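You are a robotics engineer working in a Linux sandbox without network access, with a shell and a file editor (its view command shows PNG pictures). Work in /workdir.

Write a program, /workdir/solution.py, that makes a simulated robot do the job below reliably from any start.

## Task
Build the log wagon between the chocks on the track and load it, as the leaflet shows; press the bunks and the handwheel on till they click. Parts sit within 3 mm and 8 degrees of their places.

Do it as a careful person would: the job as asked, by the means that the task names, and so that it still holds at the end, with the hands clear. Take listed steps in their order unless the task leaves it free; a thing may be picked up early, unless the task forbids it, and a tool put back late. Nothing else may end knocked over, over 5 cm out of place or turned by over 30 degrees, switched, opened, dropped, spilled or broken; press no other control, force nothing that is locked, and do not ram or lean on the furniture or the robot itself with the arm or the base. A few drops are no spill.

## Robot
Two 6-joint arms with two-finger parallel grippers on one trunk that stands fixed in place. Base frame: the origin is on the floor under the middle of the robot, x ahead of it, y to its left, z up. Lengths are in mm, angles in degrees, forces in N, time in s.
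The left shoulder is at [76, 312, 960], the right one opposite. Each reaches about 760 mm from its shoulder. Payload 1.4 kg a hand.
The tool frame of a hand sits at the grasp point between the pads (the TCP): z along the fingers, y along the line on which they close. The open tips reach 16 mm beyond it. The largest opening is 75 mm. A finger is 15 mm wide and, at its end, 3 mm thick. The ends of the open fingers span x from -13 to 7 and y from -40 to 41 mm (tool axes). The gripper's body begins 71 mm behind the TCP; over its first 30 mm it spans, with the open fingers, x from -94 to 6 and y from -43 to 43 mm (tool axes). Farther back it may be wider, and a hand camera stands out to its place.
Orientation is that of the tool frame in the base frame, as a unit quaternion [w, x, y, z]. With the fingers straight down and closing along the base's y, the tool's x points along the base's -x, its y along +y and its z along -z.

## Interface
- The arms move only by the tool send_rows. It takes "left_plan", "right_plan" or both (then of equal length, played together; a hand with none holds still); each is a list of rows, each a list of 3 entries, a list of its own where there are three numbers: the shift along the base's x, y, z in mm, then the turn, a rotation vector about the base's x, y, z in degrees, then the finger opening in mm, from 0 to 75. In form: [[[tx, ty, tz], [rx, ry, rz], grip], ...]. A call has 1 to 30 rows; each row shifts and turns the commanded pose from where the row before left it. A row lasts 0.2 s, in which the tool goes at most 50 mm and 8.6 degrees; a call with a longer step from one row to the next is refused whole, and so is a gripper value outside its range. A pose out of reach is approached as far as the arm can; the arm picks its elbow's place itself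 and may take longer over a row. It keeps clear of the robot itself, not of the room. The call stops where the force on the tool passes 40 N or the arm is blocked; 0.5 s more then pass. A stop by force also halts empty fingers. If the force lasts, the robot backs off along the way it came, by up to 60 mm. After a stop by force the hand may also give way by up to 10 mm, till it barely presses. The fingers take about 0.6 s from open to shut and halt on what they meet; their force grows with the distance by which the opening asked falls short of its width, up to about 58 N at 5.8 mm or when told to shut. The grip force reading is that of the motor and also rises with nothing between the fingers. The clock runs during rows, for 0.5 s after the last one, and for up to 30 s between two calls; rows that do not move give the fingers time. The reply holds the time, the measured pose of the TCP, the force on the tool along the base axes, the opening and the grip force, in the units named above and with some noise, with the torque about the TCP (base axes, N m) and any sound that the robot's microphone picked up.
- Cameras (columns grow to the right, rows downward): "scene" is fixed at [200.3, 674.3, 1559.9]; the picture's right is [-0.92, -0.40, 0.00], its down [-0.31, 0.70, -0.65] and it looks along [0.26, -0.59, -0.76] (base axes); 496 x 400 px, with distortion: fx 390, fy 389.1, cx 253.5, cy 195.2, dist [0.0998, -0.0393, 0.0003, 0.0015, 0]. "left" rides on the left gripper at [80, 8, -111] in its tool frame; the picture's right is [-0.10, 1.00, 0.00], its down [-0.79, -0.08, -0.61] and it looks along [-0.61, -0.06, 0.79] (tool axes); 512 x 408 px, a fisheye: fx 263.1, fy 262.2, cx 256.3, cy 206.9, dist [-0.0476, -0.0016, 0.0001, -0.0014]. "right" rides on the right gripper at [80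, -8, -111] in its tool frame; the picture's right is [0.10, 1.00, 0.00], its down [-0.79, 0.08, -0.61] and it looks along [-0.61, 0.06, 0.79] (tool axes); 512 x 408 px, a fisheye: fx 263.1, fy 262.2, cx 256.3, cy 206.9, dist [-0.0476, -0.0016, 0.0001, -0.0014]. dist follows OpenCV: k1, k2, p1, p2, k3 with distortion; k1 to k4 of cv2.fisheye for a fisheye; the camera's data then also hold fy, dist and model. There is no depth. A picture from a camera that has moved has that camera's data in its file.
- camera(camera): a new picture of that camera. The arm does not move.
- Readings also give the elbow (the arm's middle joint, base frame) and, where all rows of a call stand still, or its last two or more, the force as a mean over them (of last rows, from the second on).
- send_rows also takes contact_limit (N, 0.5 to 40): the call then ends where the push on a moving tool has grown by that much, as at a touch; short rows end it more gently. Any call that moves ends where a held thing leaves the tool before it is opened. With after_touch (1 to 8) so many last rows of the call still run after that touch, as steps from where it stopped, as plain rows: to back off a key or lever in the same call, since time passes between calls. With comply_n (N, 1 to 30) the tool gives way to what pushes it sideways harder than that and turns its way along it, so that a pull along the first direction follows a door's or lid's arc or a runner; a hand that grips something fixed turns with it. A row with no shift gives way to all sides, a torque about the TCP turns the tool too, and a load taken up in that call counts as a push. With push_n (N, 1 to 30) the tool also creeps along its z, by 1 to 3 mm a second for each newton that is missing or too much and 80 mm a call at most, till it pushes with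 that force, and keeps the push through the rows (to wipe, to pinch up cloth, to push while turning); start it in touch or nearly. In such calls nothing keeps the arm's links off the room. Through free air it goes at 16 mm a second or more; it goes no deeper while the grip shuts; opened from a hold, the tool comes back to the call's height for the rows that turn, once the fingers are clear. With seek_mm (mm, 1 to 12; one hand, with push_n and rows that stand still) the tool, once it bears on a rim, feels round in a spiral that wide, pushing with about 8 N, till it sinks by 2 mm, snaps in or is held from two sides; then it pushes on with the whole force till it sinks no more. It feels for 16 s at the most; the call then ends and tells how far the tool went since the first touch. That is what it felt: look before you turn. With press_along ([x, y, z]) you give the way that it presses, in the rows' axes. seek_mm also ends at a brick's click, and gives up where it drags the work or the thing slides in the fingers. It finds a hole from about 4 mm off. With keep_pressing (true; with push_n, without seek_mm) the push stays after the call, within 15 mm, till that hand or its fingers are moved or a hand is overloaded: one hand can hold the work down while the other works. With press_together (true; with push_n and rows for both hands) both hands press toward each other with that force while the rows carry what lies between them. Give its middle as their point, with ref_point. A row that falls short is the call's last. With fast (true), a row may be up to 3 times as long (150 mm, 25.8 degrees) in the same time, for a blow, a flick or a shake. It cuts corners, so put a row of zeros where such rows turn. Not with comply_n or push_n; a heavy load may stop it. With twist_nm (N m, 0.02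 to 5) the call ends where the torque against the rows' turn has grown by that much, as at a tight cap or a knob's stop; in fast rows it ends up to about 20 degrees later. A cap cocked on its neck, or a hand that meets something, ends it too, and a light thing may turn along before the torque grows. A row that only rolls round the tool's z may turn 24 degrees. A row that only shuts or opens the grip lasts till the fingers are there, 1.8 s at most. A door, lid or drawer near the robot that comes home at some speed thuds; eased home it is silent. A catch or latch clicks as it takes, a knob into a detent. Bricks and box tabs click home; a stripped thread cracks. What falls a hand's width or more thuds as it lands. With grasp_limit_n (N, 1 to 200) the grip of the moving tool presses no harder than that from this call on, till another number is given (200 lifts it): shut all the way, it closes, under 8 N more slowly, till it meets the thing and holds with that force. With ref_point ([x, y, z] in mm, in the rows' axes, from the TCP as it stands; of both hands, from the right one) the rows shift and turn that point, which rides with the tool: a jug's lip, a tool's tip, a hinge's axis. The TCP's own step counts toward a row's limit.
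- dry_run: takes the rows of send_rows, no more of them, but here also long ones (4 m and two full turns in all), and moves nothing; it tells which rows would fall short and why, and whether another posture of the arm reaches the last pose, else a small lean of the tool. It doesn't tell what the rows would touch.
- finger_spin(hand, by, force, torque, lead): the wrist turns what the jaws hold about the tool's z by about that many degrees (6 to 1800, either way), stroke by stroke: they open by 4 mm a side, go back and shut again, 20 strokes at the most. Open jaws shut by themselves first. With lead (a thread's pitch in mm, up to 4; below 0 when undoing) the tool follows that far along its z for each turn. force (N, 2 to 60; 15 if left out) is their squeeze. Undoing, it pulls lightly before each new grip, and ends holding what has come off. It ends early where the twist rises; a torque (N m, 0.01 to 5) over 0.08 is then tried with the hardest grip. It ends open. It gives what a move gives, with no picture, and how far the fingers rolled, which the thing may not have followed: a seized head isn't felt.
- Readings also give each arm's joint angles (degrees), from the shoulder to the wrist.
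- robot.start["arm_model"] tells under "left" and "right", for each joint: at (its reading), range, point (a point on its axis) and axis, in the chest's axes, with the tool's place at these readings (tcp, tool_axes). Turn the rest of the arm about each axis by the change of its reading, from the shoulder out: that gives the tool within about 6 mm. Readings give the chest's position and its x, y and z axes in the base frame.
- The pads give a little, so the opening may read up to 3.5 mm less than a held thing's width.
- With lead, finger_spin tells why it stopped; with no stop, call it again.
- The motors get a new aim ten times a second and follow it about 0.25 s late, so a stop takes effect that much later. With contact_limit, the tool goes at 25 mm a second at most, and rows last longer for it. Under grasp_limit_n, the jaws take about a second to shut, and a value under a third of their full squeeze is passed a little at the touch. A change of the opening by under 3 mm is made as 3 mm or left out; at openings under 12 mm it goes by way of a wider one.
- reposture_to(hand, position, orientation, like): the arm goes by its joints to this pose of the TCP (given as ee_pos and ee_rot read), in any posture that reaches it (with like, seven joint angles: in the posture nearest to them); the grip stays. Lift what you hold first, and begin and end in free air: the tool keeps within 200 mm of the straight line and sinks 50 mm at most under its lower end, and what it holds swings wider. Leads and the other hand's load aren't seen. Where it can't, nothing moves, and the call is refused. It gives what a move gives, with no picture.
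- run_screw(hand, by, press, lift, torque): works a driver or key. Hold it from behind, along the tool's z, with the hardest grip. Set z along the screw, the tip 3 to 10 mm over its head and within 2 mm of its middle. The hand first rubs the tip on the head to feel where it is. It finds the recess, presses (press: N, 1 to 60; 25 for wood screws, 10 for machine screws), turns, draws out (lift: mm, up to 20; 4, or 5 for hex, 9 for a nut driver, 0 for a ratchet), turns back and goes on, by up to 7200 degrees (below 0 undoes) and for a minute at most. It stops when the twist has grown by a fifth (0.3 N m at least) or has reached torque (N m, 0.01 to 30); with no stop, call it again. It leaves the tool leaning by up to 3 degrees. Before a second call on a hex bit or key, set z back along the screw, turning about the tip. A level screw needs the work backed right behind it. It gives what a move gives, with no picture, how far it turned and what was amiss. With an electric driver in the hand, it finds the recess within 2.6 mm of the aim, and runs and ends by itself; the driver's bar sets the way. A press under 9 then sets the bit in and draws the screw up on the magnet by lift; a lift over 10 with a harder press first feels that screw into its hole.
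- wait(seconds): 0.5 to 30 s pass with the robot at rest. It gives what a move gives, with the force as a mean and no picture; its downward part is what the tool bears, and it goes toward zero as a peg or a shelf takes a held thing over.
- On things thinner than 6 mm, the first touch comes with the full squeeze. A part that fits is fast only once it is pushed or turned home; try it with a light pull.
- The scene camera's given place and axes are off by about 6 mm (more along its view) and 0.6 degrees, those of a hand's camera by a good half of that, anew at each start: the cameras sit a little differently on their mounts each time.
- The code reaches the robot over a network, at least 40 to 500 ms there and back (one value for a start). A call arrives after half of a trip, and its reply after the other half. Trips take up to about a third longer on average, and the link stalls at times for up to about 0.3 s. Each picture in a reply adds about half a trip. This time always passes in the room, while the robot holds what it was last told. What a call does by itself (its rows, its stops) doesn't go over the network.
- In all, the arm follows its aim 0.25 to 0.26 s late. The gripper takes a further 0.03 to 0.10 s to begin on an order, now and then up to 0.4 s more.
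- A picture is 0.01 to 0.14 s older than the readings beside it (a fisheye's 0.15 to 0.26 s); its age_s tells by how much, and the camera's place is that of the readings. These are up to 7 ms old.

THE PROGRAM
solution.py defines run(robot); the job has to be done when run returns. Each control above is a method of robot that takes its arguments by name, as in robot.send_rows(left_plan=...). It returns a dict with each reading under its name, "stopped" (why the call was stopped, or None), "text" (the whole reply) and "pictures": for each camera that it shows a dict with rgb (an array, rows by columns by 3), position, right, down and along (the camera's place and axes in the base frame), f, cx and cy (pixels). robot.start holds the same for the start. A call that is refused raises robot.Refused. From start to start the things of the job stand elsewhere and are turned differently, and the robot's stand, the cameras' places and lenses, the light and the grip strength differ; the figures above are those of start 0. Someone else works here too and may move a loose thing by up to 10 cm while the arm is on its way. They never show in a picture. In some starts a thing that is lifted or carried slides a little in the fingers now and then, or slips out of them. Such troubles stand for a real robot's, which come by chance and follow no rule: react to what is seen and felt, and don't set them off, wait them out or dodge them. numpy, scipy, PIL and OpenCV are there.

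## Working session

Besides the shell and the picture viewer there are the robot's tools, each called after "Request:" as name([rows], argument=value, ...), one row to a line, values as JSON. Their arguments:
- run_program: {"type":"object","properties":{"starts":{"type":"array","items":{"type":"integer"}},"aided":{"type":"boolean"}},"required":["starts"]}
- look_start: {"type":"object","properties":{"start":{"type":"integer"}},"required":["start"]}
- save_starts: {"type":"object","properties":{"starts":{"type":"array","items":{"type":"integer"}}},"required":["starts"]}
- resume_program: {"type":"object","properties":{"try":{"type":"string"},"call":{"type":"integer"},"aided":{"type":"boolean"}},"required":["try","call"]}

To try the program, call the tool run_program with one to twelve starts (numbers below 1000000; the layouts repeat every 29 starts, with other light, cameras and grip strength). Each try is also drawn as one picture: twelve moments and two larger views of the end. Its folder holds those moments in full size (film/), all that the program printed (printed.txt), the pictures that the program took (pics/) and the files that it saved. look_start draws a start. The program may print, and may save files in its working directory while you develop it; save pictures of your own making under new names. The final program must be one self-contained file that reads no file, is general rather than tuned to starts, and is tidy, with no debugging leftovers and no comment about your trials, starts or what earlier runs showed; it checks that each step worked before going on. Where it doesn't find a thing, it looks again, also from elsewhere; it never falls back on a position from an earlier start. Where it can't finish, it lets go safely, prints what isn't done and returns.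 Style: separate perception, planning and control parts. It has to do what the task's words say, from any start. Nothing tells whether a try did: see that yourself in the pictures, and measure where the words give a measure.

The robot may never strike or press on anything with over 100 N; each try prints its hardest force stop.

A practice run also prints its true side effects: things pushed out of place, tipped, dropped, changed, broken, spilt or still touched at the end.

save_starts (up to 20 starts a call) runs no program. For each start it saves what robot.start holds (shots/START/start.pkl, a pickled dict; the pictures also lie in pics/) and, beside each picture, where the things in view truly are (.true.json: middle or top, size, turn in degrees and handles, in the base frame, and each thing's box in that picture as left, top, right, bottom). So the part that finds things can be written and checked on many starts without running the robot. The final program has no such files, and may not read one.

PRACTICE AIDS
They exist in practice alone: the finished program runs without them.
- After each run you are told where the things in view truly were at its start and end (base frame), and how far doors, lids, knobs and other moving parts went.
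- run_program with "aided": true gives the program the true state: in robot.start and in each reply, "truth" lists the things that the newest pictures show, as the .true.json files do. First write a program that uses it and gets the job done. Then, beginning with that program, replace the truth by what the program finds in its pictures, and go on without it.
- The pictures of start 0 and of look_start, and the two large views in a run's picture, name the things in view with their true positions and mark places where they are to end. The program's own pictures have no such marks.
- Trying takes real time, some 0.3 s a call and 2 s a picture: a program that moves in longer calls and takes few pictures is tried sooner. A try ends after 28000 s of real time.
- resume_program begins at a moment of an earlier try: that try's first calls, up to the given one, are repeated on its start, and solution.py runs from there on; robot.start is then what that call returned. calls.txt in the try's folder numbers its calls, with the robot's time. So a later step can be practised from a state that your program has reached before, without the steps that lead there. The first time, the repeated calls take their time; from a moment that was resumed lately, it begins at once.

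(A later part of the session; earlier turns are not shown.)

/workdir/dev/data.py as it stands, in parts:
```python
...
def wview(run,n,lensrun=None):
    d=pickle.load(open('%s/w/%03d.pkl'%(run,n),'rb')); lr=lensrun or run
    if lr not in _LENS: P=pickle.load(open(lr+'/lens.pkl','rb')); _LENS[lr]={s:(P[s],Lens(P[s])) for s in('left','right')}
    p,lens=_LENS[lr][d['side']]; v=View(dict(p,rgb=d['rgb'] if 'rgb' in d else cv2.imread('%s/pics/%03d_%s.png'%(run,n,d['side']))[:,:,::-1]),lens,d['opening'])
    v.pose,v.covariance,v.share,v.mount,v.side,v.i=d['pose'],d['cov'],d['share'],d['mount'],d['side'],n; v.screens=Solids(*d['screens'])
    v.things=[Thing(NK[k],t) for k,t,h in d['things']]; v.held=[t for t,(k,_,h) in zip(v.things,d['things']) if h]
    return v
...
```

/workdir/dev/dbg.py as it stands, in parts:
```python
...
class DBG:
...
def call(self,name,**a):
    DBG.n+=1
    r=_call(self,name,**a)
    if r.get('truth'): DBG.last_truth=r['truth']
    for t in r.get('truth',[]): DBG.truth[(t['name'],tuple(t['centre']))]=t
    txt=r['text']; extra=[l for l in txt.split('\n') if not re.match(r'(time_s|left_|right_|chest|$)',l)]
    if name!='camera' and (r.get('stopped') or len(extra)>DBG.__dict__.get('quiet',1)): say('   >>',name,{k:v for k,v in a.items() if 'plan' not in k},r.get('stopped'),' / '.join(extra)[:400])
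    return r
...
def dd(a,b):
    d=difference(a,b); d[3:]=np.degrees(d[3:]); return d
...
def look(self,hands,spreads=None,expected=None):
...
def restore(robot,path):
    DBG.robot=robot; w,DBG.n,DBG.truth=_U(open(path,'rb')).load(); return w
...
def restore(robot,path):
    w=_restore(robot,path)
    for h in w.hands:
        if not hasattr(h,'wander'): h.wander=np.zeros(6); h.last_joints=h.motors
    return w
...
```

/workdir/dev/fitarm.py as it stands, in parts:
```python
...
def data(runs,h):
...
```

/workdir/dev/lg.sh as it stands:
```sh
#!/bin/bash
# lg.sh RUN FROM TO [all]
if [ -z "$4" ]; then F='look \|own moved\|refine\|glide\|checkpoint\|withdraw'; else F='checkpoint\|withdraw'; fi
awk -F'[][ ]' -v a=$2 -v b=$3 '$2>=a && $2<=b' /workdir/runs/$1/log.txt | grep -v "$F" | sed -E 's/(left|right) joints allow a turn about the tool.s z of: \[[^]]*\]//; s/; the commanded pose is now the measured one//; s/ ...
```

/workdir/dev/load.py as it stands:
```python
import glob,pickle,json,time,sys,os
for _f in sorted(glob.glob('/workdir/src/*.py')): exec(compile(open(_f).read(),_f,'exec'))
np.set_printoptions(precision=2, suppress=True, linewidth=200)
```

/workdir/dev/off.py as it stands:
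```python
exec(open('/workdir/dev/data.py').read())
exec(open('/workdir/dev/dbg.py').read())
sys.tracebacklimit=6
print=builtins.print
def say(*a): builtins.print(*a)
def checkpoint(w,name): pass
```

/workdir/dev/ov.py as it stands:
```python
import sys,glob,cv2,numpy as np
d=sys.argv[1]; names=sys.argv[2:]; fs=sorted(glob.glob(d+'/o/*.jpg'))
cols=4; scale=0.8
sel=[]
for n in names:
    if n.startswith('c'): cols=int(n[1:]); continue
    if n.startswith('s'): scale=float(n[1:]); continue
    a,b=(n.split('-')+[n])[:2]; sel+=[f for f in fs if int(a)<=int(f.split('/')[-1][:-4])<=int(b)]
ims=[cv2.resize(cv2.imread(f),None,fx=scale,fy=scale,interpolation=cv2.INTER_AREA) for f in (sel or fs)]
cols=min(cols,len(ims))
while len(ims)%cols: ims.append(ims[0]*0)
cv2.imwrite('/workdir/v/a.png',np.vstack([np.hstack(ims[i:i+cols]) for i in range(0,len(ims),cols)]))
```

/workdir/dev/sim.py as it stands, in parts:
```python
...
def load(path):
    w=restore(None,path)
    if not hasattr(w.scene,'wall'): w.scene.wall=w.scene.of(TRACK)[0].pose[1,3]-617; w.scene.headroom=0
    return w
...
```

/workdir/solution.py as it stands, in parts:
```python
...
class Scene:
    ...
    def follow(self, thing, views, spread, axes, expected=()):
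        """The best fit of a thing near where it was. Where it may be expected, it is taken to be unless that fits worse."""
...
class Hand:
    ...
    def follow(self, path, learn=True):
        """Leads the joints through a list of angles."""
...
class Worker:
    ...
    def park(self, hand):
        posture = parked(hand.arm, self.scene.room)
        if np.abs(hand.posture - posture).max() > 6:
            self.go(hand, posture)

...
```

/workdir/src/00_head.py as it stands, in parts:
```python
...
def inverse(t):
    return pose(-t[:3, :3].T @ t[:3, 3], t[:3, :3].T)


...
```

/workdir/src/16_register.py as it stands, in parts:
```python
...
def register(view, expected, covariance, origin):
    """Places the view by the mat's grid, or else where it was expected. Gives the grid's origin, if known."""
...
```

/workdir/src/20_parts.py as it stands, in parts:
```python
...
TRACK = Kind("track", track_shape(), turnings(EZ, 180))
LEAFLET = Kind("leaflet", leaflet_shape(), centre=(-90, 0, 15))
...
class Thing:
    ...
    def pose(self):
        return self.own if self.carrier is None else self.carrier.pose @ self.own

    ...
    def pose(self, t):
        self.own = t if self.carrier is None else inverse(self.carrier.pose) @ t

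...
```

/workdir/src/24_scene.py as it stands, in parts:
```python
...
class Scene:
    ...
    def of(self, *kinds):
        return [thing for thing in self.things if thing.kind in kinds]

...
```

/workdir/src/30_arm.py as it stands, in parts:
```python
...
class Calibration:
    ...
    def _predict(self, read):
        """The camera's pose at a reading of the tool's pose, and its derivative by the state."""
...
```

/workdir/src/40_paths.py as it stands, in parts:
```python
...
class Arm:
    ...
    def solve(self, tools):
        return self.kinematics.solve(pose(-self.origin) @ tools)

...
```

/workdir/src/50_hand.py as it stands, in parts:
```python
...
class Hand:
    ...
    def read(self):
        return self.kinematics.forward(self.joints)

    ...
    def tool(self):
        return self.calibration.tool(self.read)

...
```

```bash
cd /workdir; cat dev/data.py | cut -c1-200; cat > /tmp/a.py <<'E'
exec(open('/workdir/dev/off.py').read())
class R: pass
for cp in ('0424','0430','0951','0953'):
    w=restore(R(),'/workdir/runs/040_start6/cp_%s.pkl'%cp); h=w.right
    print(cp,'motors',h.motors,'posture',h.posture,'straight',h.kinematics.straight,'F',h.force,'tool',h.tool[:3,3],h.tool[:3,2]); 
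print(h.calibration.state[:15], h.kinematics.limits.T, h.kinematics.links, np.abs(h.kinematics.links))
E
python3 /tmp/a.py 2>&1 | tail -12
```

```text
exec(open('/workdir/dev/load.py').read())
def load_views(path):
    D=pickle.load(open(path,'rb')); V=[]; lens={}
    for i,d in enumerate(D['views']):
        if d['side'] not in lens: lens[d['side']]=Lens(d['picture'])
        v=View(d['picture'],lens[d['side']],d['opening']); v.pose,v.covariance,v.share,v.mount=d['pose'],d['cov'],d['share'],d['mount']; v.side=d['side']; v.tag=d['tag']; v.i=i; V.append(v)
    return D,V
def upright(v,scale=1.0,gamma=0.8,text=None,dots=()):
    im=v.rgb[:,:,::-1]; im=(255*(im/255.)**gamma).astype(np.uint8)
    im=cv2.resize(cv2.rotate(im,cv2.ROTATE_180),None,fx=scale,fy=scale,interpolation=cv2.INTER_AREA if scale<1 else cv2.INTER_CUBIC)
    for px,col in dots:
        for q in ([511,407]-px+.5)*scale-.5: cv2.circle(im,tuple(np.round(q*16).astype(int)),12,col,-1,cv2.LINE_AA,4)
    cv2.putText(im,str(v.i) if text is None else text,(5,18),0,0.6,(0,255,255),2); return im
def crop(v,centre,half=48,sc=4,gamma=0.7,dots=(),text=None):
    u=np.round(v.project(centre)).astype(int)
    im=cv2.warpAffine(v.rgb[:,:,::-1],np.array([[-sc,0,sc*(u[0]+half)],[0,-sc,sc*(u[1]+half)]],float),(2*half*sc,2*half*sc),flags=cv2.INTER_CUBIC)
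    im=(255*(im/255.)**gamma).astype(np.uint8)
    for px,col in dots:
        for q in (u+half-px)*sc: cv2.circle(im,tuple(np.round(q*16).astype(int)),14,col,-1,cv2.LINE_AA,4)
    cv2.putText(im,str(v.i) if text is None else text,(5,18),0,0.55,(0,255,255),2); return im
def sheet(ims,cols,name='/workdir/v/a.png'):
    ims=list(ims)
    while len(ims)%cols: ims.append(ims[0]*0)
    cv2.imwrite(name,np.vstack([np.hstack(ims[i:i+cols]) for i in range(0,len(ims),cols)]))
KINDS={'wheelset':WHEELSET,'wagon frame':FRAME,'knuckle coupler':COUPLER,'stake':STAKE,'log':LOG,'log bunk':BUNK,'brake handwheel':HANDWHEEL,'chocked track':TRACK,'wagon frame board':FRAME_BOARD,'whee
def offset(D): return np.r_[wrapped(D['origin']-[-8.5,-5],50),0]
def truth_things(D):
    out=[]
    for t in D['truth']:
        k=KINDS.get(t['name'])
        if k is None: continue
        h=k.shape.hull; c=(h.min(0)+h.max(0))/2; R=about(EZ,t['yaw'])
        out.append((k,pose(np.array(t['centre'])+offset(D)-R@c,R),t))
    return out
NK={k.name:k for k in list(globals().values()) if isinstance(k,Kind)}
_LENS={}
def wview(run,n,lensrun=None):
    d=pickle.load(open('%s/w/%03d.pkl'%(run,n),'rb')); lr=lensrun or run
    if lr not in _LENS: P=pickle.load(open(lr+'/lens.pkl','rb')); _LENS[lr]={s:(P[s],Lens(P[s])) for s in('left','right')}
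    p,lens=_LENS[lr][d['side']]; v=View(dict(p,rgb=d['rgb'] if 'rgb' in d else cv2.imread('%s/pics/%03d_%s.png'%(run,n,d['side']))[:,:,::-1]),lens,d['opening'])
    v.pose,v.covariance,v.share,v.mount,v.side,v.i=d['pose'],d['cov'],d['share'],d['mount'],d['side'],n; v.screens=Solids(*d['screens'])
    v.things=[Thing(NK[k],t) for k,t,h in d['things']]; v.held=[t for t,(k,_,h) in zip(v.things,d['things']) if h]
    return v
def load_find(path):
    d=pickle.load(open(path,'rb')); run=os.path.dirname(os.path.dirname(path))
    return d,NK[d['kind']],[wview(run,n) for n in d['views']],Solids(*d['others'])
0424 motors [ 45.46  73.3   22.16  53.51 117.29  41.81] posture [ 45.93  72.66  24.47  55.22 120.03  38.36] straight 13.772891611581656 F [ 1.   2.4 -1.1] tool [534.49  97.94 843.74] [ 0.64 -0.06 -0.77]
0430 motors [ 45.43  72.53  23.01  57.31 117.01  41.  ] posture [ 45.73  67.4   34.75  54.22 119.57  37.28] straight 13.772891611581656 F [ 4.   3.7 -1.3] tool [518.82  80.32 838.39] [ 0.6  -0.09 -0.8 ]
0951 motors [ 36.59  69.47  26.07  41.04  52.01 -43.44] posture [ 37.31  70.44  25.4   45.79  54.6  -47.41] straight 13.772891611581656 F [ 3.2  1.8 -1.6] tool [539.7  150.16 882.78] [ 0.05  0.77 -0.64]
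0953 motors [ 36.81  70.59  23.71  43.2   52.08 -43.96] posture [ 37.43  71.47  23.01  47.92  54.68 -47.9 ] straight 13.772891611581656 F [-8.7 -8.1 -0.1] tool [537.76 149.76 882.71] [ 0.04  0.76 -0.65]
[ 0.64  0.18 -0.94  3.38  2.81 -3.36  0.    0.04  0.08  0.52  0.59  0.01 15.57  8.2  -2.83] [[-148.  -88.    2.  -88.    2. -118.]
 [ 173.  118.  175.   88.  178.  118.]] [ -25.04+262.8j -252.09  +9.2j] [263.99 252.25]
```

```bash
cd /workdir; W=200 dev/lg.sh 040_start24 187 270 a | grep -v "None / stops" | head -70; rm -f v/a.png; python3 dev/ov.py runs/040_start24 200-255 s0.55 c5 | tail -1
```

```text
187 look 186 left share 0.91 innov [-0.19 -0.4 -0.94 -0.03 -0.08 -0.05] doubt 0.21
187 look 187 right share 0.97 innov [-0.07 0.01 -0.06 0.02 -0.01 0. ] doubt 0.29
187 wheelset 0.65/200 0.56/212 own moved [-0.29 0.04 -1.23 -1.37 0. 0.12] at [604.24 97.32 783.93]
187 run RESULT right wheelset [-0.1 0.29 0.24] 0.7
187 PLAN frame [544.07 451.39 785.29] left cost 4.6 take [ 0.77 -0.01 -0.64] 30 put [ 0.03 -0.77 -0.64] 22 stage None 0.1s
191 look 191 left share 0.93 innov [ 0.16 -1.62 1.31 -0.04 -0.02 0.15] doubt 0.33
191 frame 0.63/419 own moved [ 0.35 -0.37 -0.21 0.1 -0.03 0. ] at [544.39 450.93 749.58]
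194 look 194 left share 0.86 innov [ 1.1 -0.83 1.12 0.11 -0.16 -0.18] doubt 0.35
194 frame 0.57/234 own moved [ 0.14 0.32 -0.07 0.08 0.13 0.13] at [544.53 451.25 749.5 ]
198 glide left left -0.6 off [0.53 0.15] F [0.1 0.1 2.2] 4 calls
201 look 201 left share 0.87 innov [ 0.34 -0. -0.27 -0.02 0.05 -0.01] doubt 0.43
201 frame 0.55/177 own moved [-1.59 0.28 -0.48 -0.18 -0.97 0.04] at [542.08 450.33 777.21]
201 take opening 13.4
206 look 205 left share 0.92 innov [-8.36 2.66 -1.82 0.1 -0.22 -0.26] doubt 0.31
206 look 206 right share 0.82 innov [-0.44 0.28 -1.22 -0.27 -0.26 0.39] doubt 0.53
206 frame 0.47/174 0.72/689 own moved [ 1.35 0.26 0.65 -0.17 0.78 0.14] at [594.8 154.12 800.53]
209 look 208 left share 0.91 innov [ 3.18 3.16 2.87 -0.15 -0.68 0.19] doubt 0.28
209 look 209 right share 0.80 innov [-0.3 -0.33 -0.45 0.01 -0.01 -0.02] doubt 0.43
209 frame 0.52/146 0.78/620 own moved [ 0.31 0.72 -0.66 -0.52 1.07 0.77] at [609.15 148.83 792.86]
209 glide left left 0.3 off [ 4.45 -0.42] F [-1.8 3.4 7.7] 0 calls
211 glide left left 5.8 off [ 9.72 -3.28] F [-2.6 5.4 11.1] 2 calls
215 look 214 left share 0.00 innov [-0.03 -0.01 -0.11 0.03 0.03 -0.01] doubt 0.70
215 look 215 right share 0.82 innov [-0.14 0.11 -0.21 0.01 0. 0.05] doubt 0.45
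215 frame MISSING own moved [0. 0. 0. 0. 0. 0.] at [605.53 143. 811.66]
215 PRINT frame: the frame is not where it was
217 >> send_rows {} None left hand out of reach, approached as far as the arm can: row 6 (row 6: the arm can't take that pose from this posture; short by 9.0 mm and 2.0 degrees) / 
217 PRINT frame: the left arm was stopped: out of reach
222 look 222 left share 0.74 innov [ 0.72 2.28 1.51 0.17 -0.34 0.19] doubt 0.58
222 frame MISSING own moved [0. 0. 0. 0. 0. 0.] at [425.34 151.14 754.98]
224 look 224 left share 0.00 innov [-0.02 0.27 -0.44 0.07 0.07 0.09] doubt 0.84
224 frame MISSING own moved [ 0. 0. 0. 0. -0. 0.] at [426.76 141.51 745.54]
229 glide left left 0.2 off [0.35 0.45] F [-2.7 1.8 5.9] 5 calls
231 let_go [-0.7 -0.1 -2.4]
232 look 232 left share 0.89 innov [ 0.29 0.88 0.51 0.14 -0.36 0.17] doubt 0.35
232 frame 0.65/399 own moved [ 1.06 0.57 -0.17 -0.02 -0.14 -0.25] at [429.29 141.6 741.83]
232 set_down None
232 put_away None
232 PLAN frame [429.2 141.62 777.33] left cost 5.5 take [ 0.5 0.28 -0.82] 30 put [ 0.07 -0.58 -0.81] 22 stage None 0.1s
235 look 235 left share 0.94 innov [ 0.31 -1.23 -0.33 -0.05 -0.12 -0.04] doubt 0.32
235 frame 0.71/609 own moved [ 0.29 0.04 -0.4 0.05 -0.11 0.01] at [429.58 141.64 741.43]
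238 look 238 left share 0.92 innov [-0.58 0.41 -0.13 0.11 0.04 0.01] doubt 0.31
238 frame 0.64/523 own moved [ 0.27 -0.06 0. 0.07 -0.15 0.12] at [429.85 141.58 741.43]
241 glide left left -0.2 off [-0.43 -0.46] F [-1.7 2.1 0.4] 3 calls
244 look 244 left share 0.93 innov [ 0.74 0.07 -0.11 -0.1 -0.1 0.03] doubt 0.35
244 frame 0.63/485 own moved [ 0.26 -0.03 -0.12 0.19 0.02 0.09] at [429.6 141.76 770.39]
244 take opening 13.4
249 look 248 left share 0.94 innov [-8.45 3.78 -3.09 0.27 -0.28 -0.06] doubt 0.28
249 look 249 right share 0.93 innov [ 1.17 -1.55 0.26 -0.04 0.09 -0.09] doubt 0.38
249 frame 0.64/483 0.71/727 own moved [ 0.12 0.17 -0.1 -0.22 0.01 0.19] at [598.17 152.89 803.36]
252 look 251 left share 0.00 innov [-0.44 0.33 -1.18 0.29 -0.11 -0.14] doubt 0.58
252 look 252 right share 0.94 innov [-0.06 0.27 0.12 0.02 -0.01 0.03] doubt 0.36
252 frame MISSING own moved [ 0. 0. 0. -0. 0. 0.] at [597.06 148.18 785.58]
252 PRINT frame: the frame is not where it was
258 look 257 left share 0.95 innov [ 0.34 -2.58 2.98 -0.48 -0.37 -0.03] doubt 0.25
258 look 258 right share 0.94 innov [ 0.54 0.04 0.22 -0.02 -0.09 -0.03] doubt 0.33
258 frame 0.64/490 0.76/674 own moved [-1.15 1.28 0.68 -1.48 -2.02 1.17] at [594.76 146.84 796.31]
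261 look 260 left share 0.95 innov [ 2.58 0.4 2.16 -0.31 -0.8 0.17] doubt 0.23
261 look 261 right share 0.95 innov [-0.19 -0.02 -0.06 -0.02 0.04 0.03] doubt 0.32
261 frame 0.66/500 0.76/676 own moved [-1.63 0.19 0.78 -0.26 -2.8 0.11] at [597.95 144.66 793.78]
262 glide left left 14.7 off [-3.77 -7.8 ] F [-2.9 5.3 29. ] 1 calls
265 glide left left -0.3 off [-20.89 -3.03] F [-2.2 3.2 14.1] 3 calls
267 >> send_rows {} stopped in row 20 (left hand): the force on the tool passed its limit at 44 N (the readings are from after the stop) / stops so far: 1, the hardest at 44 N / stopped in row 20 (lef
267 PRINT frame: the left arm was stopped: stopped in row 20 (left hand): the force on the tool passed its limit at 44 N (the readings are from after the stop)
268 >> send_rows {} stopped in row 6 (left hand): the force on the tool passed its limit at 44 N (the readings are from after the stop) / stops so far: 2, the hardest at 44 N / stopped in row 6 (left 
269 >> send_rows {} stopped in row 18 (left hand): the arm was blocked / stops so far: 3, the hardest at 44 N / stopped in row 18 (left hand): the arm was blocked; the commanded pose is now the measur
269 PRINT frame: the right arm was stopped: stopped in row 18 (left hand): the arm was blocked
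270 >> send_rows {} None left hand out of reach, approached as far as the arm can: row 2 (row 2: joint 4 at its end (1 is at the shoulder); short by 18.0 mm and 4.0 degrees) / / stops so far: 3, the h
```

View /workdir/v/a.png

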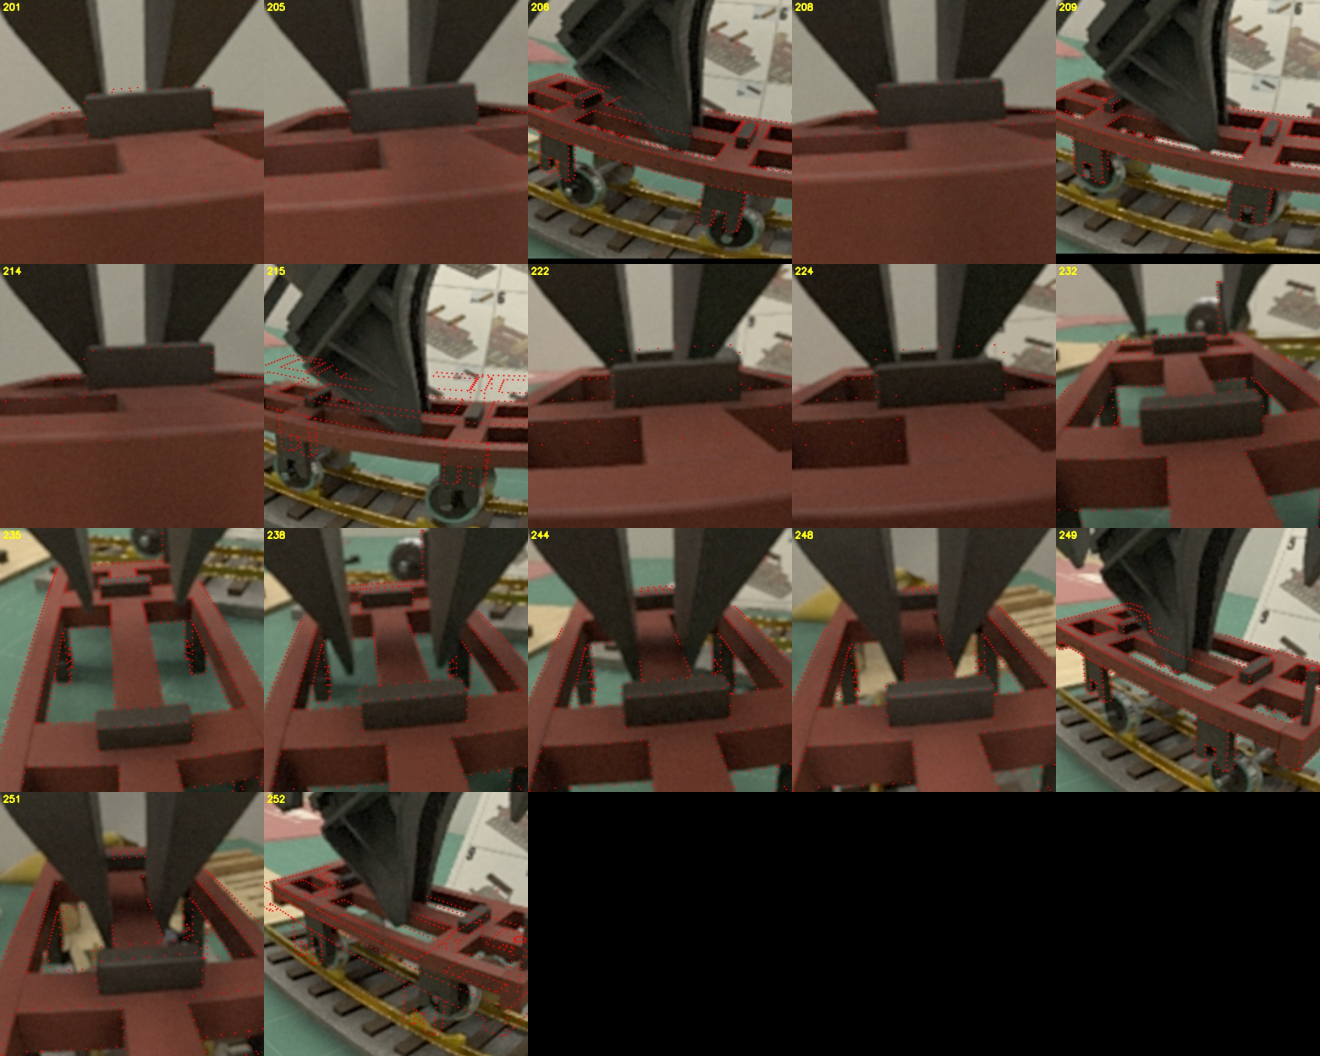

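```bash
cd /workdir; ls runs/040_start24/cp_*; cat > /tmp/a.py <<'E'
exec(open('/workdir/dev/off.py').read())
class R: pass
import glob
for cp in sorted(glob.glob('/workdir/runs/040_start24/cp_*.pkl'))[2:8]:
    w=restore(R(),cp); h=w.left
    print(cp[-8:],'motors',h.motors,'read',h.link.reading['left_joint angles'],'\n   posture',h.posture,'F',h.force,'tool',h.tool[:3,3],h.tool[:3,2], 'aim',h.aim); 
    print('  ',h.calibration.state[:15],h.calibration.state[21:24])
for n in (205,208,248,251,257,260):
    v=wview('/workdir/runs/040_start24',n); t=v.pose@inverse(v.mount); print(n,t[:3,3],h.arm.solve(t))
print(h.arm.base, w.scene.of(TRACK)[0].pose[:3,3], w.scene.of(LEAFLET)[0].pose[:3,3])
E
python3 /tmp/a.py 2>&1 | tail -32; cat src/24_scene.py
```

```text
runs/040_start24/cp_0055.pkl
runs/040_start24/cp_0135.pkl
runs/040_start24/cp_0187.pkl
runs/040_start24/cp_0216.pkl
runs/040_start24/cp_0218.pkl
runs/040_start24/cp_0232.pkl
runs/040_start24/cp_0254.pkl
runs/040_start24/cp_0268.pkl
runs/040_start24/cp_0270.pkl
runs/040_start24/cp_0285.pkl
runs/040_start24/cp_0297.pkl
runs/040_start24/cp_0310.pkl
runs/040_start24/cp_0333.pkl
runs/040_start24/cp_0338.pkl
runs/040_start24/cp_0356.pkl
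runs/040_start24/cp_0386.pkl
runs/040_start24/cp_0435.pkl
runs/040_start24/cp_0441.pkl
0187.pkl motors [21.42 66.39 41.02 51.   98.03 16.74] read [21.5, 66.3, 0.0, 41.3, 50.8, 98.1, 16.8] 
   posture [21.69 65.19 42.93 46.81 98.86 20.15] F [ 1.7 -1.4 -2. ] tool [600.81  97.49 814.86] [ 0.45 -0.01 -0.9 ] aim [21.56 65.48 41.14 51.57 97.73 16.87]
   [ 0.13 -0.57 -0.46 -2.9   0.49  3.31  0.    0.04  0.02  0.52  1.65 -0.    1.95  0.38 -1.14] [-0.19  0.56 -0.39]
0216.pkl motors [  6.48  75.84  21.43  84.64  38.6  -82.46] read [6.5, 75.6, 0.0, 21.8, 84.4, 38.6, -82.4] 
   posture [  5.91  70.06  32.07  76.55  39.34 -79.94] F [ 3.9  0.4 -1.4] tool [566.07 147.3  842.45] [-0.07 -0.77 -0.63] aim [  5.67  76.21  16.76  82.75  34.36 -83.56]
   [ 0.08 -0.62 -0.7  -2.75  0.41  3.79  0.    0.03  0.09  0.34  2.18 -0.    1.81  1.31 -1.66] [-2.77  3.68  0.87]
0218.pkl motors [  5.75  78.23  13.76  83.67  42.4  -70.09] read [5.7, 77.8, 0.0, 14.7, 83.2, 42.4, -70.1] 
   posture [  5.38  69.4   30.39  72.31  43.04 -67.26] F [-0.2  1.2  6.8] tool [582.35 157.92 851.21] [ 0.02 -0.74 -0.68] aim [  5.73  76.93  16.76  85.29  41.73 -70.29]
   [ 0.08 -0.62 -0.7  -2.75  0.41  3.79  0.    0.03  0.09  0.34  2.18 -0.    1.81  1.31 -1.66] [-2.77  3.68  0.87]
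0232.pkl motors [ 35.83  27.81 122.08   6.13 134.72  51.41] read [35.8, 27.8, 0.0, 122.1, 6.1, 134.7, 51.3] 
   posture [ 36.16  27.07 122.19   2.92 135.43  54.68] F [-0.7 -0.1 -2.4] tool [436.21 143.51 810.16] [ 0.68  0.38 -0.62] aim [ 36.05  27.33 122.25   6.84 134.89  51.07]
   [ 0.08 -0.76 -0.61 -2.77  0.52  3.85  0.    0.04  0.08  0.35  1.66 -0.    1.97  1.5  -1.8 ] [ 0.87  1.8  -0.12]
0254.pkl motors [  9.78  74.61  18.84  80.33  55.06 -82.85] read [9.8, 74.4, 0.0, 19.2, 80.1, 55.1, -82.8] 
   posture [  9.62  65.44  36.78  68.41  56.06 -79.77] F [ 2.6 -0.6 -0.9] tool [586.88 155.55 839.74] [ 0.04 -0.57 -0.82] aim [  9.55  75.03  16.76  84.01  54.15 -82.33]
   [ 0.07 -0.78 -0.57 -2.55  0.52  4.26  0.    0.05  0.02  0.31  1.77 -0.    1.1   2.49 -2.49] [-6.24  2.5  -2.4 ]
0268.pkl motors [  9.47  65.42  18.16  73.03  55.96 -84.27] read [9.5, 70.2, 0.0, 8.4, 78.0, 56.1, -84.1] 
   posture [  9.59  55.33  37.3   59.77  56.5  -80.9 ] F [-1.3  3.7 12.4] tool [631.64 149.57 943.22] [ 0.29 -0.61 -0.74] aim [  9.47  65.42  18.16  73.03  55.96 -84.27]
   [ 0.07 -0.76 -0.58 -2.62  0.47  4.22  0.    0.04  0.03  0.4   1.76 -0.    1.09  2.44 -2.6 ] [-4.69  1.11  0.78]
205 [592.33 146.74 841.62] [  6.42  68.7   34.19  68.26  41.68 -81.82]
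208 [604.71 142.73 833.95] [  6.03  72.04  30.55  66.48  39.09 -81.76]
248 [594.02 158.43 846.9 ] [  9.44  64.32  37.4   66.63  56.96 -78.73]
251 [593.84 154.56 829.09] [  9.46  66.95  36.44  66.12  55.65 -79.08]
257 [590.28 153.94 839.72] [  9.85  65.03  37.61  66.6   56.56 -78.24]
260 [592.77 153.47 836.84] [  9.92  64.98  38.4   65.26  56.79 -78.48]
[ 61.09 302.34 916.5 ] [603.92 149.46 741.47] [842.2   21.45 742.03]
# ======================================================================================================
# Perception: what is known of the room
# ======================================================================================================

FIXED = (0.15, 0.15, 0.15, 0.05, 0.05, 0.05)
RESTING = (3, 3, 0.7, 1.5, 1.5, 6)
SEATED = (1.0, 1.0, 0.5, 0.5, 0.5, 1.0)
IN_HAND = (2, 0.5, 2, 1.5, 5, 1.5)
KEPT = (0.4, 0.3, 0.4, 0.4, 0.6, 0.4)
SLID = (5, 0.5, 5, 2, 14, 2)
LET_GO = (2.5, 2.5, 2, 4, 4, 5)


class Scene:
    """The things, the latest views of them, and the parts of the room that the arms keep out of."""

    def __init__(self):
        self.things, self.views, self.origin = [], collections.deque(maxlen=16), None
        self.mat, self.headroom, self.wall = np.zeros((0, 3)), 108.0, -440.0

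    @property
    def room(self):
        """The table with some headroom above it, the wall to its right, and all that may hold a leaflet not yet found."""
        room = box((150, 1500), (-1200, 1200), (600, MAT_Z + self.headroom)) + box((-500, 1500), (-1500, self.wall), (0, 1800))
        return room if self.of(LEAFLET) else room + box((570, 1500), (-300, 330), (600, 1050))

    def of(self, *kinds):
        return [thing for thing in self.things if thing.kind in kinds]

    def solids(self, *but):
        """The solids of all things but these and what rides on them."""
        return union(thing.solids for thing in self.things if not any(thing.rides_on(other) for other in but))

    def screens(self, thing):
        return union(other.solids for other in self.things if other is not thing).near(thing.centre, 240)

    def witnesses(self, thing, views):
        """How many of the views show a fair part of a thing."""
        return sum(len(visible_lines(thing.kind.shape, thing.pose, view, self.screens(thing))[0]) > 15 for view in views)

    def bare_mat(self, xs, ys):
        """A grid of spots about the track's middle, and which of them the views show as bare mat."""
        x, y = self.of(TRACK)[0].pose[:2, 3]
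        grid = np.stack(np.meshgrid(x + xs, y + ys, [MAT_Z]), -1)[:, :, 0]
        return grid, evidence(list(self.views), grid.reshape(-1, 3), "mat")[0].reshape(grid.shape[:2]) > 0.3

    def map_wall(self):
        """The wall stands just beyond where the mat is last seen."""
        grid, bare = self.bare_mat(np.arange(-220, 200, 10), np.arange(-900, -300, 5))
        self.wall = grid[bare.mean(1) > 0.15, 0, 1].min(initial=self.wall + 12) - 12

    def map_mat(self):
        """Notes the spots before the track round which the views show bare mat."""
        grid, bare = self.bare_mat(np.arange(-300, -50, 10), np.arange(-220, 221, 10))
        self.mat = grid[ndimage.distance_transform_edt(np.pad(ndimage.binary_closing(bare), 1))[1:-1, 1:-1] >= 4]

    def free_spots(self, part, count=7):
        """Some spots of bare mat, well apart from all things but this one."""
        room = self.solids(part).distance(self.mat)
        spots = self.mat[room > min(0.6 * room.max(initial=0), 0.5 * part.kind.radius + 35)]
        return [spots.mean(0)[:2], *thinned(spots, count - 1)[:, :2]] if len(spots) else []

    def adjust(self, priors, views):
        """Fits the things and the views together, with the help of the landmarks that the views show."""
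        landmarks = [thing for thing in self.of(*LANDMARKS)
                     if min(thing.solids.distance(np.array([view.pose[:3, 3] for view in views]))) < 260]
        priors = {thing: spread_prior(FIXED) for thing in landmarks} | priors
        return adjust(priors, views, {thing: self.screens(thing) for thing in priors}) if priors else {}

    def follow(self, thing, views, spread, axes, expected=()):
        """The best fit of a thing near where it was. Where it may be expected, it is taken to be unless that fits worse."""
        prior, screens, first = spread_prior(spread, axes), self.screens(thing), thing.pose
        loose = np.array(spread) * [1, 1, 1, *[np.pi / 180] * 3] * (np.array(spread) >= [2, 2, 2, 4, 4, 4])
        guesses = [first, *slides(thing.kind, first, (0.1, 0.2, 0.35) if thing.kind is LOG and loose.any() else ())]
        guesses += [nudged(first, np.kron(np.eye(2), axes) @ (size * step)) for step in np.diag(loose) if step.any()
                    for size in (-2.5, -1, 1, 2.5)]

        def merit(fit):
            return fit.support - min(0.002 * difference(fit.pose, first) @ prior @ difference(fit.pose, first), 0.05)

        fit = best_fit(thing.kind.shape, guesses, views, prior, screens, merit)
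        if len(expected) and (loose.any() or fit.support < 0.75):
            other = best_fit(thing.kind.shape, expected, views, spread_prior(SEATED), screens, lambda fit: fit.support)
            if other.support > fit.support - 0.08 * loose.any():
                return other, spread_prior(SEATED)
        return fit, prior
```

View /workdir/runs/040_start24/film.png

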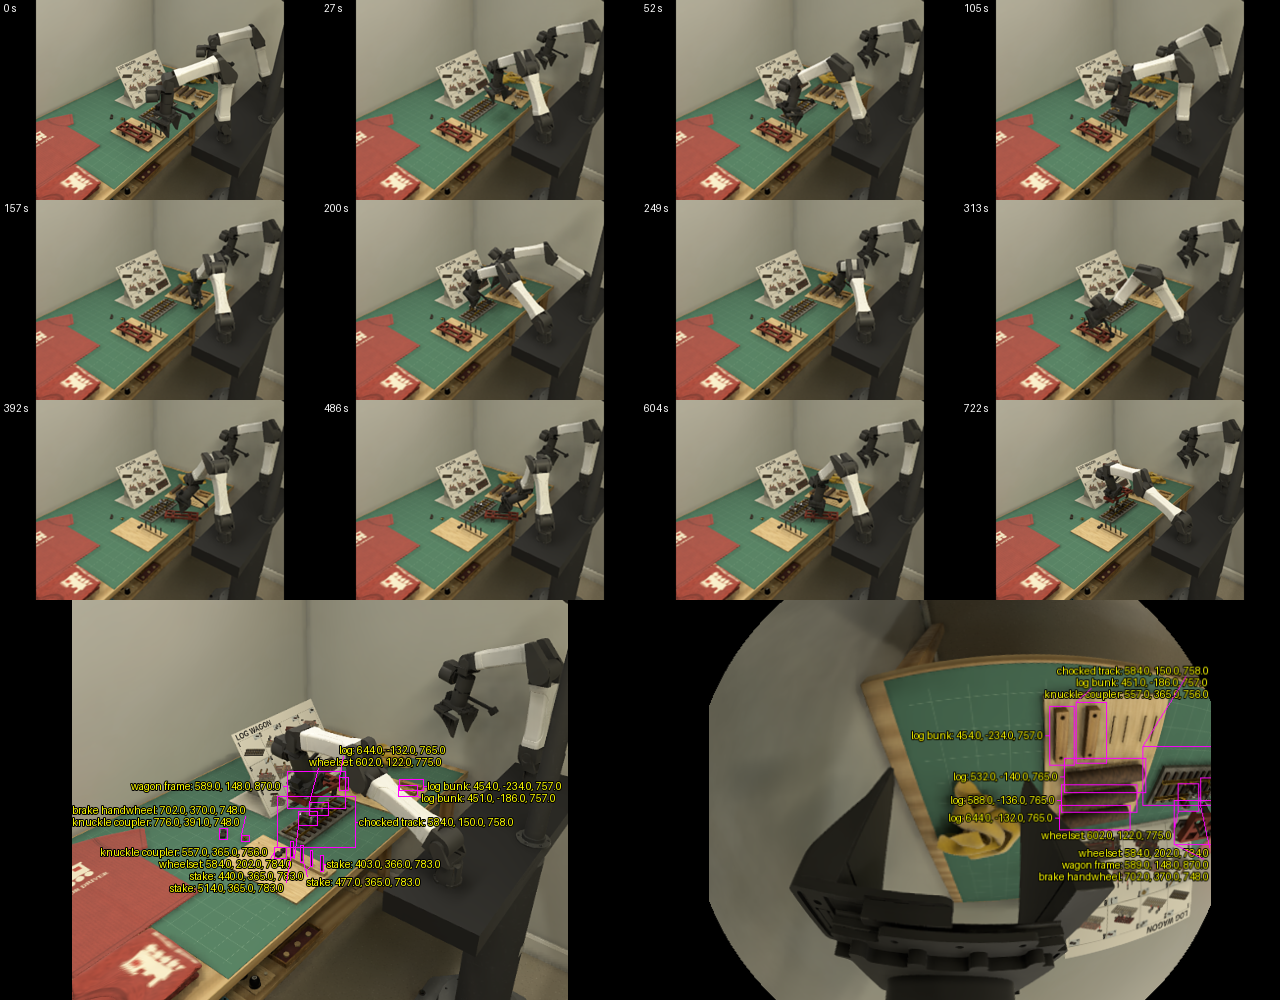

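```bash
cd /workdir; ls runs/040_start24/pics | head -4; cat runs/040_start24/pics/205_left.json | tr -d ' \n' | cut -c1-700; echo; for s in 0 1 2 3 4 5 6 9 10 13 24 26; do echo -n "$s: "; grep " look " runs/040_start$s/log.txt | sed -E 's/[][]/ /g' | awk '{d=sqrt($9*$9+$10*$10+$11*$11); if(d>4.5 && $4+0>55) printf "%s%s(%.0f,%.0f,%.0f) ",$4,substr($5,1,1),$9,$10,$11}' | cut -c1-420; echo; done
```

```text
000_left.json
000_left.png
000_right.json
000_right.png

0: 060l(3,2,-4) 609l(-2,0,-4) 621l(-2,0,-5) 755l(-3,2,-6) 

1: 
2: 
3: 278l(-7,4,-6) 345l(-4,-1,1) 

4: 194l(2,4,-2) 362l(1,3,-3) 473l(-4,-2,-0) 493l(-0,4,-3) 810l(0,4,-5) 

5: 882r(2,-4,-0) 1499r(2,4,-3) 1636r(-0,-1,5) 1678r(-0,-7,-2) 

6: 299r(2,-5,-2) 427r(-4,-6,-3) 928r(2,-1,6) 

9: 1376r(-3,-1,-3) 

10: 771r(-3,-2,-4) 773r(1,3,4) 822l(-4,2,-6) 1770l(-5,2,-5) 

13: 
24: 205l(-8,3,-2) 208l(3,3,3) 248l(-8,4,-3) 326l(-5,2,-2) 331l(-5,0,-3) 373l(6,-1,0) 403l(-6,-2,-1) 429l(13,-1,5) 

26: 178l(-2,6,-4) 275l(1,4,-2) 728r(1,-4,-3) 
cat: runs/040_start24/pics/205_left.json: No such file or directory
```

```bash
cd /workdir; cat dev/mk.sh; cp solution.py dev/sol_040.py; cp -r src dev/src_bak3; cat > /tmp/main.py <<'E'
def run(robot):
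    DBG.robot=robot; w=restore(robot,'../040_start24/cp_0187.pkl'); w.link.reading=robot.start
    h=w.left; w.park(w.right); data=[]
    def shot(tag):
        pred=h.tool; w.look([h]); v=w.scene.views[-1]
        data.append(dict(tag=tag,read=v.read,pose=v.pose,share=v.share,motors=h.motors,ang=h.link.reading['left_joint angles'],F=h.force))
        builtins.print(tag,np.round(h.motors,1),'%.2f'%v.share,np.round(dd(h.tool,pred),1),h.force)
    for tag,base in (('side',[9.5,62,37.6,66.6,56,-78]),('rad',[9.5,62,37.6,66.6,90,0])):
        for beta in (70,50,40,32,26,20,26,32,40,50):
            q=np.array(base,float); q[1]-=(beta-37.6)/2+3; q[3]-=(beta-37.6)/2-3; q[2]=beta
            h.follow(np.linspace(h.joints,q,int(np.abs(q-h.joints).max()/3)+2)[1:]); shot(tag)
    pickle.dump((data,h.calibration.state,h.calibration.mount),open('data.pkl','wb'))
E
dev/mk.sh dev/dbg.py /tmp/main.py
```

```text
#!/bin/bash
cd /workdir; python - "$@" <<'P'
import glob,sys
parts=[open(f).read().strip('\n') for f in sorted(glob.glob('src/*.py'))+sys.argv[1:]]
open('solution.py','w').write('\n\n\n'.join(parts)+'\n')
P
python -m py_compile solution.py && wc -l solution.py
2865 solution.py
```

Request:
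resume_program(try="040_start24", call=187)

```text
start 24: the program ran to its end; ended at 355 s after 42 calls; force stops 0; side effects: none; picture: runs/041_start24/film.png
truly, at the start (base frame, mm): wheelset middle [417.0, -25.0, 764.0], turned -129.0 degrees; wheelset middle [447.0, -132.0, 768.0], turned -86.0 degrees; wagon frame middle [526.0, 453.0, 785.0], turned 0.0 degrees; knuckle coupler middle [557.0, 365.0, 756.0], turned -90.0 degrees; knuckle coupler middle [776.0, 391.0, 748.0], turned -51.0 degrees; stake middle [403.0, 366.0, 783.0], turned -90.0 degrees; stake middle [440.0, 365.0, 783.0], turned -90.0 degrees; stake middle [477.0, 365.0, 783.0], turned -90.0 degrees; stake middle [514.0, 365.0, 783.0], turned -90.0 degrees; log middle [644.0, -132.0, 765.0], turned -86.0 degrees; log middle [588.0, -136.0, 765.0], turned -86.0 degrees; log middle [532.0, -140.0, 765.0], turned -86.0 degrees; log bunk middle [451.0, -186.0, 757.0], turned -86.0 degrees; log bunk middle [454.0, -234.0, 757.0], turned -86.0 degrees; brake handwheel middle [702.0, 370.0, 748.0], turned -144.0 degrees; wheel and log board middle [530.0, -140.0, 748.0], turned -86.0 degrees
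truly, at the end (base frame, mm): wheelset middle [586.0, 203.0, 784.0], turned -90.0 degrees; wheelset middle [586.0, 99.0, 784.0], turned -90.0 degrees; wagon frame middle [526.0, 453.0, 785.0], turned 0.0 degrees; knuckle coupler middle [557.0, 365.0, 756.0], turned -90.0 degrees; knuckle coupler middle [776.0, 391.0, 748.0], turned -51.0 degrees; stake middle [403.0, 366.0, 783.0], turned -90.0 degrees; stake middle [440.0, 365.0, 783.0], turned -90.0 degrees; stake middle [477.0, 365.0, 783.0], turned -90.0 degrees; stake middle [514.0, 365.0, 783.0], turned -90.0 degrees; log middle [644.0, -132.0, 765.0], turned -86.0 degrees; log middle [588.0, -136.0, 765.0], turned -86.0 degrees; log middle [532.0, -140.0, 765.0], turned -86.0 degrees; log bunk middle [451.0, -186.0, 757.0], turned -86.0 degrees; log bunk middle [454.0, -234.0, 757.0], turned -86.0 degrees; brake handwheel middle [702.0, 370.0, 748.0], turned -144.0 degrees; chocked track middle [585.0, 150.0, 758.0], turned -90.0 degrees
side [  8.9  42.9  70.6  52.9  55.7 -78.7] 0.97 [ 2.1  1.2  0.9  0.1 -0.4  0.1] [ 5.5 -0.5  0.5]
side [  9.5  52.8  50.4  63.1  55.8 -78.4] 0.97 [ 0.3  0.1  0.2 -0.1 -0.3 -0.1] [-6.6  0.6 -1.7]
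side [  9.6  58.5  39.   68.9  55.8 -78.1] 0.97 [-1.1  0.4 -0.2  0.   0.1 -0.1] [-8.4  1.6 -1.3]
side [  9.7  61.5  32.6  72.1  56.2 -78.2] 0.97 [-0.8  0.7 -0.5  0.1 -0.1  0. ] [-1.5  0.4  0.2]
side [  9.5  64.2  27.6  74.6  56.1 -77.7] 0.97 [-2.3  0.4 -0.7  0.1  0.2  0. ] [ 0.5 -0.9  1.5]
side [  9.4  69.4  17.5  80.   56.1 -77.7] 0.00 [-0.5 -0.6  0.9 -0.2  0.1 -0.1] [ 2.  -0.9 -1.9]
side [  9.3  64.2  26.9  74.2  55.9 -77.9] 0.00 [ 1.5  0.1  0.   0.  -0.2  0.2] [-4.7  0.8 -0.1]
side [  9.3  61.   33.   71.   55.9 -78. ] 0.00 [ 0.4  0.1 -0.5  0.1  0.   0.1] [-7.   0.4 -1.1]
side [  9.4  57.7  40.6  68.2  55.9 -78. ] 0.97 [ 1.1  0.3  0.3 -0.1 -0.1 -0.1] [ 8.1 -0.9  0.3]
side [  9.4  52.9  49.9  63.6  55.8 -78.2] 0.97 [ 0.5  0.2  0.6 -0.   0.   0.1] [ 7.9 -0.1  1.1]
rad [ 9.4 42.4 70.7 52.8 90.1 -0.1] 0.96 [ 0.9  1.4  0.6  0.1  0.1 -0.1] [ 4.6 -0.6  1.1]
rad [ 9.5 52.7 50.3 63.4 90.2  0.1] 0.94 [ 0.8  0.1  0.   0.  -0.2  0.1] [-7.6  1.4 -0.5]
rad [ 9.5 57.9 40.1 68.8 90.1  0.1] 0.95 [-0.2  0.1  0.6 -0.  -0.   0. ] [ 1.7 -0.5 -0.1]
rad [ 9.6 61.9 31.4 72.6 90.1  0.1] 0.93 [ 1.8 -0.5  3.2 -0.1 -0.9  0. ] [-0.9  0.4  2. ]
rad [ 9.6 63.8 28.  74.6 89.6  0. ] 0.00 [-0.4  0.2 -1.1  0.1  0.2 -0. ] [-0.4  0.3  0.7]
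rad [ 9.5 67.2 22.1 77.6 89.7  0.1] 0.00 [ 0.9  0.9  0.9  0.2 -0.2  0.1] [ 3.8  0.2 -0.5]
rad [ 9.5 63.3 27.9 73.2 90.  -0.2] 0.00 [-0.2 -0.7 -0.4 -0.2  0.1 -0.1] [-5.5  1.1 -1.1]
rad [ 9.5 62.1 30.9 72.7 90.  -0.1] 0.00 [-0.2  0.5 -2.2  0.1  0.2 -0. ] [-6.1  1.2 -1.6]
rad [ 9.6 58.3 39.9 69.1 90.1 -0. ] 0.95 [-2.8 -0.3 -1.1 -0.1  0.7 -0.1] [ 5.2 -0.8 -0.1]
rad [ 9.6 53.3 49.  64.3 90.1 -0. ] 0.95 [ 0.7 -0.3  0.3 -0.  -0.  -0. ] [ 7.3 -0.6  1.2]
```

```bash
cd /workdir; cat src/16_register.py; cat > /tmp/a.py <<'E'
exec(open('/workdir/dev/off.py').read())
class R: pass
w=restore(R(),'/workdir/runs/040_start24/cp_0187.pkl'); h=w.left
data,state,mount=pickle.load(open('/workdir/runs/041_start24/data.pkl','rb'))
import glob
ns=sorted(int(f[-7:-4]) for f in glob.glob('/workdir/runs/041_start24/w/*.pkl'))
for n,d in zip(ns,data):
    v=wview('/workdir/runs/041_start24',n,'/workdir/runs/040_start24')
    h.calibration.state[21:]=0; cam=h.calibration._predict(d['read'])[0]
    register(v,cam,np.diag(np.r_[[6.]*3,np.radians([2.]*3)]**2),w.scene.origin)
    print(n,d['motors'][1:4],np.array(d['ang'])[[1,3,4]],'%.2f %.2f'%(d['share'],v.share),dd(v.pose@inverse(mount),cam@inverse(mount)))
E
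python3 /tmp/a.py 2>&1 | tail -32
```

```text
# ======================================================================================================
# Perception: placing each picture in the room
# ======================================================================================================

STEADY = np.diag(np.r_[[0.12] * 3, np.radians([0.03] * 3)] ** 2)


def measure_mount(views, nominal):
    """The camera's pose on the gripper, from the fingers' silhouettes; None if they don't show well."""
    fits, prior = [], spread_prior([4, 4, 4, 0.2, 0.2, 0.2])
    in_tool = [copy.copy(view) for view in views]
    for view in in_tool:
        view.pose = nominal
    for across, down in itertools.product((-4, 0, 4), repeat=2):
        first = pose(nominal[:3, :2] @ [across, down])
        fits.append(fit_shape(views[0].fingers, first, in_tool, prior, anchor=np.eye(4)))
    best = max(fits, key=lambda fit: fit.support)
    return inverse(best.pose) @ nominal if best.support > 0.5 else None


def combined(prior, information):
    """The covariance left by a prior and a picture, no picture being trusted beyond its own steadiness."""
    return np.linalg.inv(prior + np.linalg.solve(np.eye(6) + information @ STEADY, information))


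def register(view, expected, covariance, origin):
    """Places the view by the mat's grid, or else where it was expected. Gives the grid's origin, if known."""
    def turned_to(rot):
        twist = rotvec(rot @ expected[:3, :3].T)
        return nudged(expected, covariance[:, 3:] @ np.linalg.solve(covariance[3:, 3:], twist))

    view.pose, view.covariance, view.share = expected, covariance, 0.0
    marks = grid_marks(view)
    if marks is None:
        return origin
    widths, prior, fits = (4, 3, 2, 1.5, 1, 0.7, 0.5, 0.5), np.linalg.inv(covariance), []
    if origin is not None:
        fits.append((*fit_grid(marks, expected, origin, widths, expected, prior), origin))
    if not fits or fits[0][2] < 0.75:
        levelled = level_by_lines(marks, expected[:3, :3])
        for rot in (levelled, *(about(axis, 2.5 * s) @ levelled for axis in (EX, EY) for s in (-1, 1))):
            guess, corner = search_grid(marks, turned_to(rot), origin)
            fits.append((*fit_grid(marks, guess, corner, widths, guess, prior / 4), corner))
            if fits[-1][2] > 0.75:
                break
    camera, information, share, corner = max(fits, key=lambda fit: fit[2])
    slip = (turned_to(camera[:3, :3]) - camera)[:2, 3]
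    if origin is None:
        corner = corner + slip
    else:
        slip -= wrapped(slip, GRID)
    camera = shifted(camera, np.r_[slip, 0])
    surprise = difference(camera, expected)
    if share < 0.6 or surprise @ prior @ surprise > 150:
        return origin
    view.pose, view.covariance, view.share = camera, combined(prior, information), share
    return corner
191 [42.86 70.64 52.89] [42.9 70.5 53. ] 0.97 0.97 [ 2.1   1.21  0.93  0.19 -0.39  0.12]
193 [52.78 50.41 63.14] [52.7 50.6 63. ] 0.97 0.97 [ 1.82  1.07  0.91 -0.02 -0.68 -0.05]
195 [58.45 39.01 68.93] [58.4 39.  69. ] 0.97 0.97 [ 0.63  1.45  0.62  0.04 -0.55 -0.14]
197 [61.55 32.61 72.08] [61.4 32.9 71.9] 0.97 0.97 [-0.47  2.26  0.09  0.14 -0.67 -0.06]
199 [64.17 27.56 74.64] [64.  27.9 74.4] 0.97 0.97 [-3.22  2.79 -0.7   0.14 -0.53  0.05]
201 [69.4  17.46 79.98] [69.  18.3 79.6] 0.00 0.96 [ 9.14  0.77 21.66 -0.53 -4.68 -0.03]
203 [64.18 26.91 74.15] [64.4 26.5 74.4] 0.00 0.97 [-15.08   4.92 -14.88   0.48   1.98  -0.02]
205 [61.04 32.98 70.98] [60.7 33.7 70.5] 0.00 0.97 [-13.25   4.66 -16.36   0.58   2.34  -0.02]
207 [57.69 40.55 68.22] [57.6 40.8 68.1] 0.97 0.97 [ 1.02  2.11  0.12  0.13 -0.42 -0.03]
209 [52.89 49.94 63.58] [52.9 50.  63.5] 0.97 0.97 [ 1.6   2.2   0.85  0.12 -0.4   0.1 ]
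211 [42.39 70.73 52.81] [42.4 70.7 52.9] 0.96 0.96 [ 1.14  1.47  0.93  0.15  0.05 -0.15]
213 [52.74 50.3  63.37] [52.7 50.4 63.3] 0.94 0.94 [ 1.28  1.35  0.64  0.13 -0.21 -0.01]
215 [57.86 40.06 68.82] [57.8 40.2 68.8] 0.95 0.95 [ 0.78  1.36  1.14  0.13 -0.21  0.04]
217 [61.86 31.45 72.63] [61.7 31.7 72.4] 0.93 0.94 [ 2.01  0.96  4.2  -0.04 -1.19  0.08]
219 [63.83 27.97 74.56] [63.8 28.1 74.5] 0.00 0.95 [-3.69  1.63 -0.96 -0.02 -0.15  0.01]
221 [67.24 22.06 77.64] [67.9 20.7 78.4] 0.00 0.94 [ 6.01 -0.16 17.03 -0.58 -3.6   0.  ]
223 [63.35 27.89 73.18] [63.2 28.1 73. ] 0.00 0.94 [-21.28   4.77 -20.08   0.67   3.54   0.01]
225 [62.11 30.92 72.67] [62.  31.1 72.6] 0.00 0.95 [-4.14  2.24 -1.51  0.15  0.09  0.02]
227 [58.33 39.93 69.06] [58.2 40.1 68.9] 0.95 0.95 [-0.57  1.26 -0.11  0.11  0.06 -0.03]
229 [53.25 48.95 64.31] [53.2 49.1 64.2] 0.95 0.95 [ 0.35  0.78  0.29  0.12  0.08 -0.05]
```

```bash
cd /workdir; cat > /tmp/main.py <<'E'
def run(robot):
    DBG.robot=robot; w=restore(robot,'../040_start24/cp_0187.pkl'); w.link.reading=robot.start
    w.park(w.right)
    h=w.left
    for tag,base in (('side',[9.5,62,37.6,66.6,56,-78]),('flat',[29.5,66,37.6,30,90,0])):
        for beta in (50,42,38,35,32,29,26,23,26,29,32,35,38,42):
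            q=np.array(base,float); q[1]-=(beta-37.6)/2+3; q[3]-=(beta-37.6)/2-3; q[2]=beta
            try: h.follow(np.linspace(h.joints,q,int(np.abs(q-h.joints).max()/3)+2)[1:],learn=False)
            except Trouble as t: builtins.print(t)
            e=[]
            for k in range(5):
                w.link.call('wait',seconds=0.53+0.07*k); e.append(w.link.reading['left_joint angles'][3])
            builtins.print(tag,beta,'aim %.1f'%h.aim[2],e,h.force)
E
dev/mk.sh dev/dbg.py /tmp/main.py
```

```text
2866 solution.py
```

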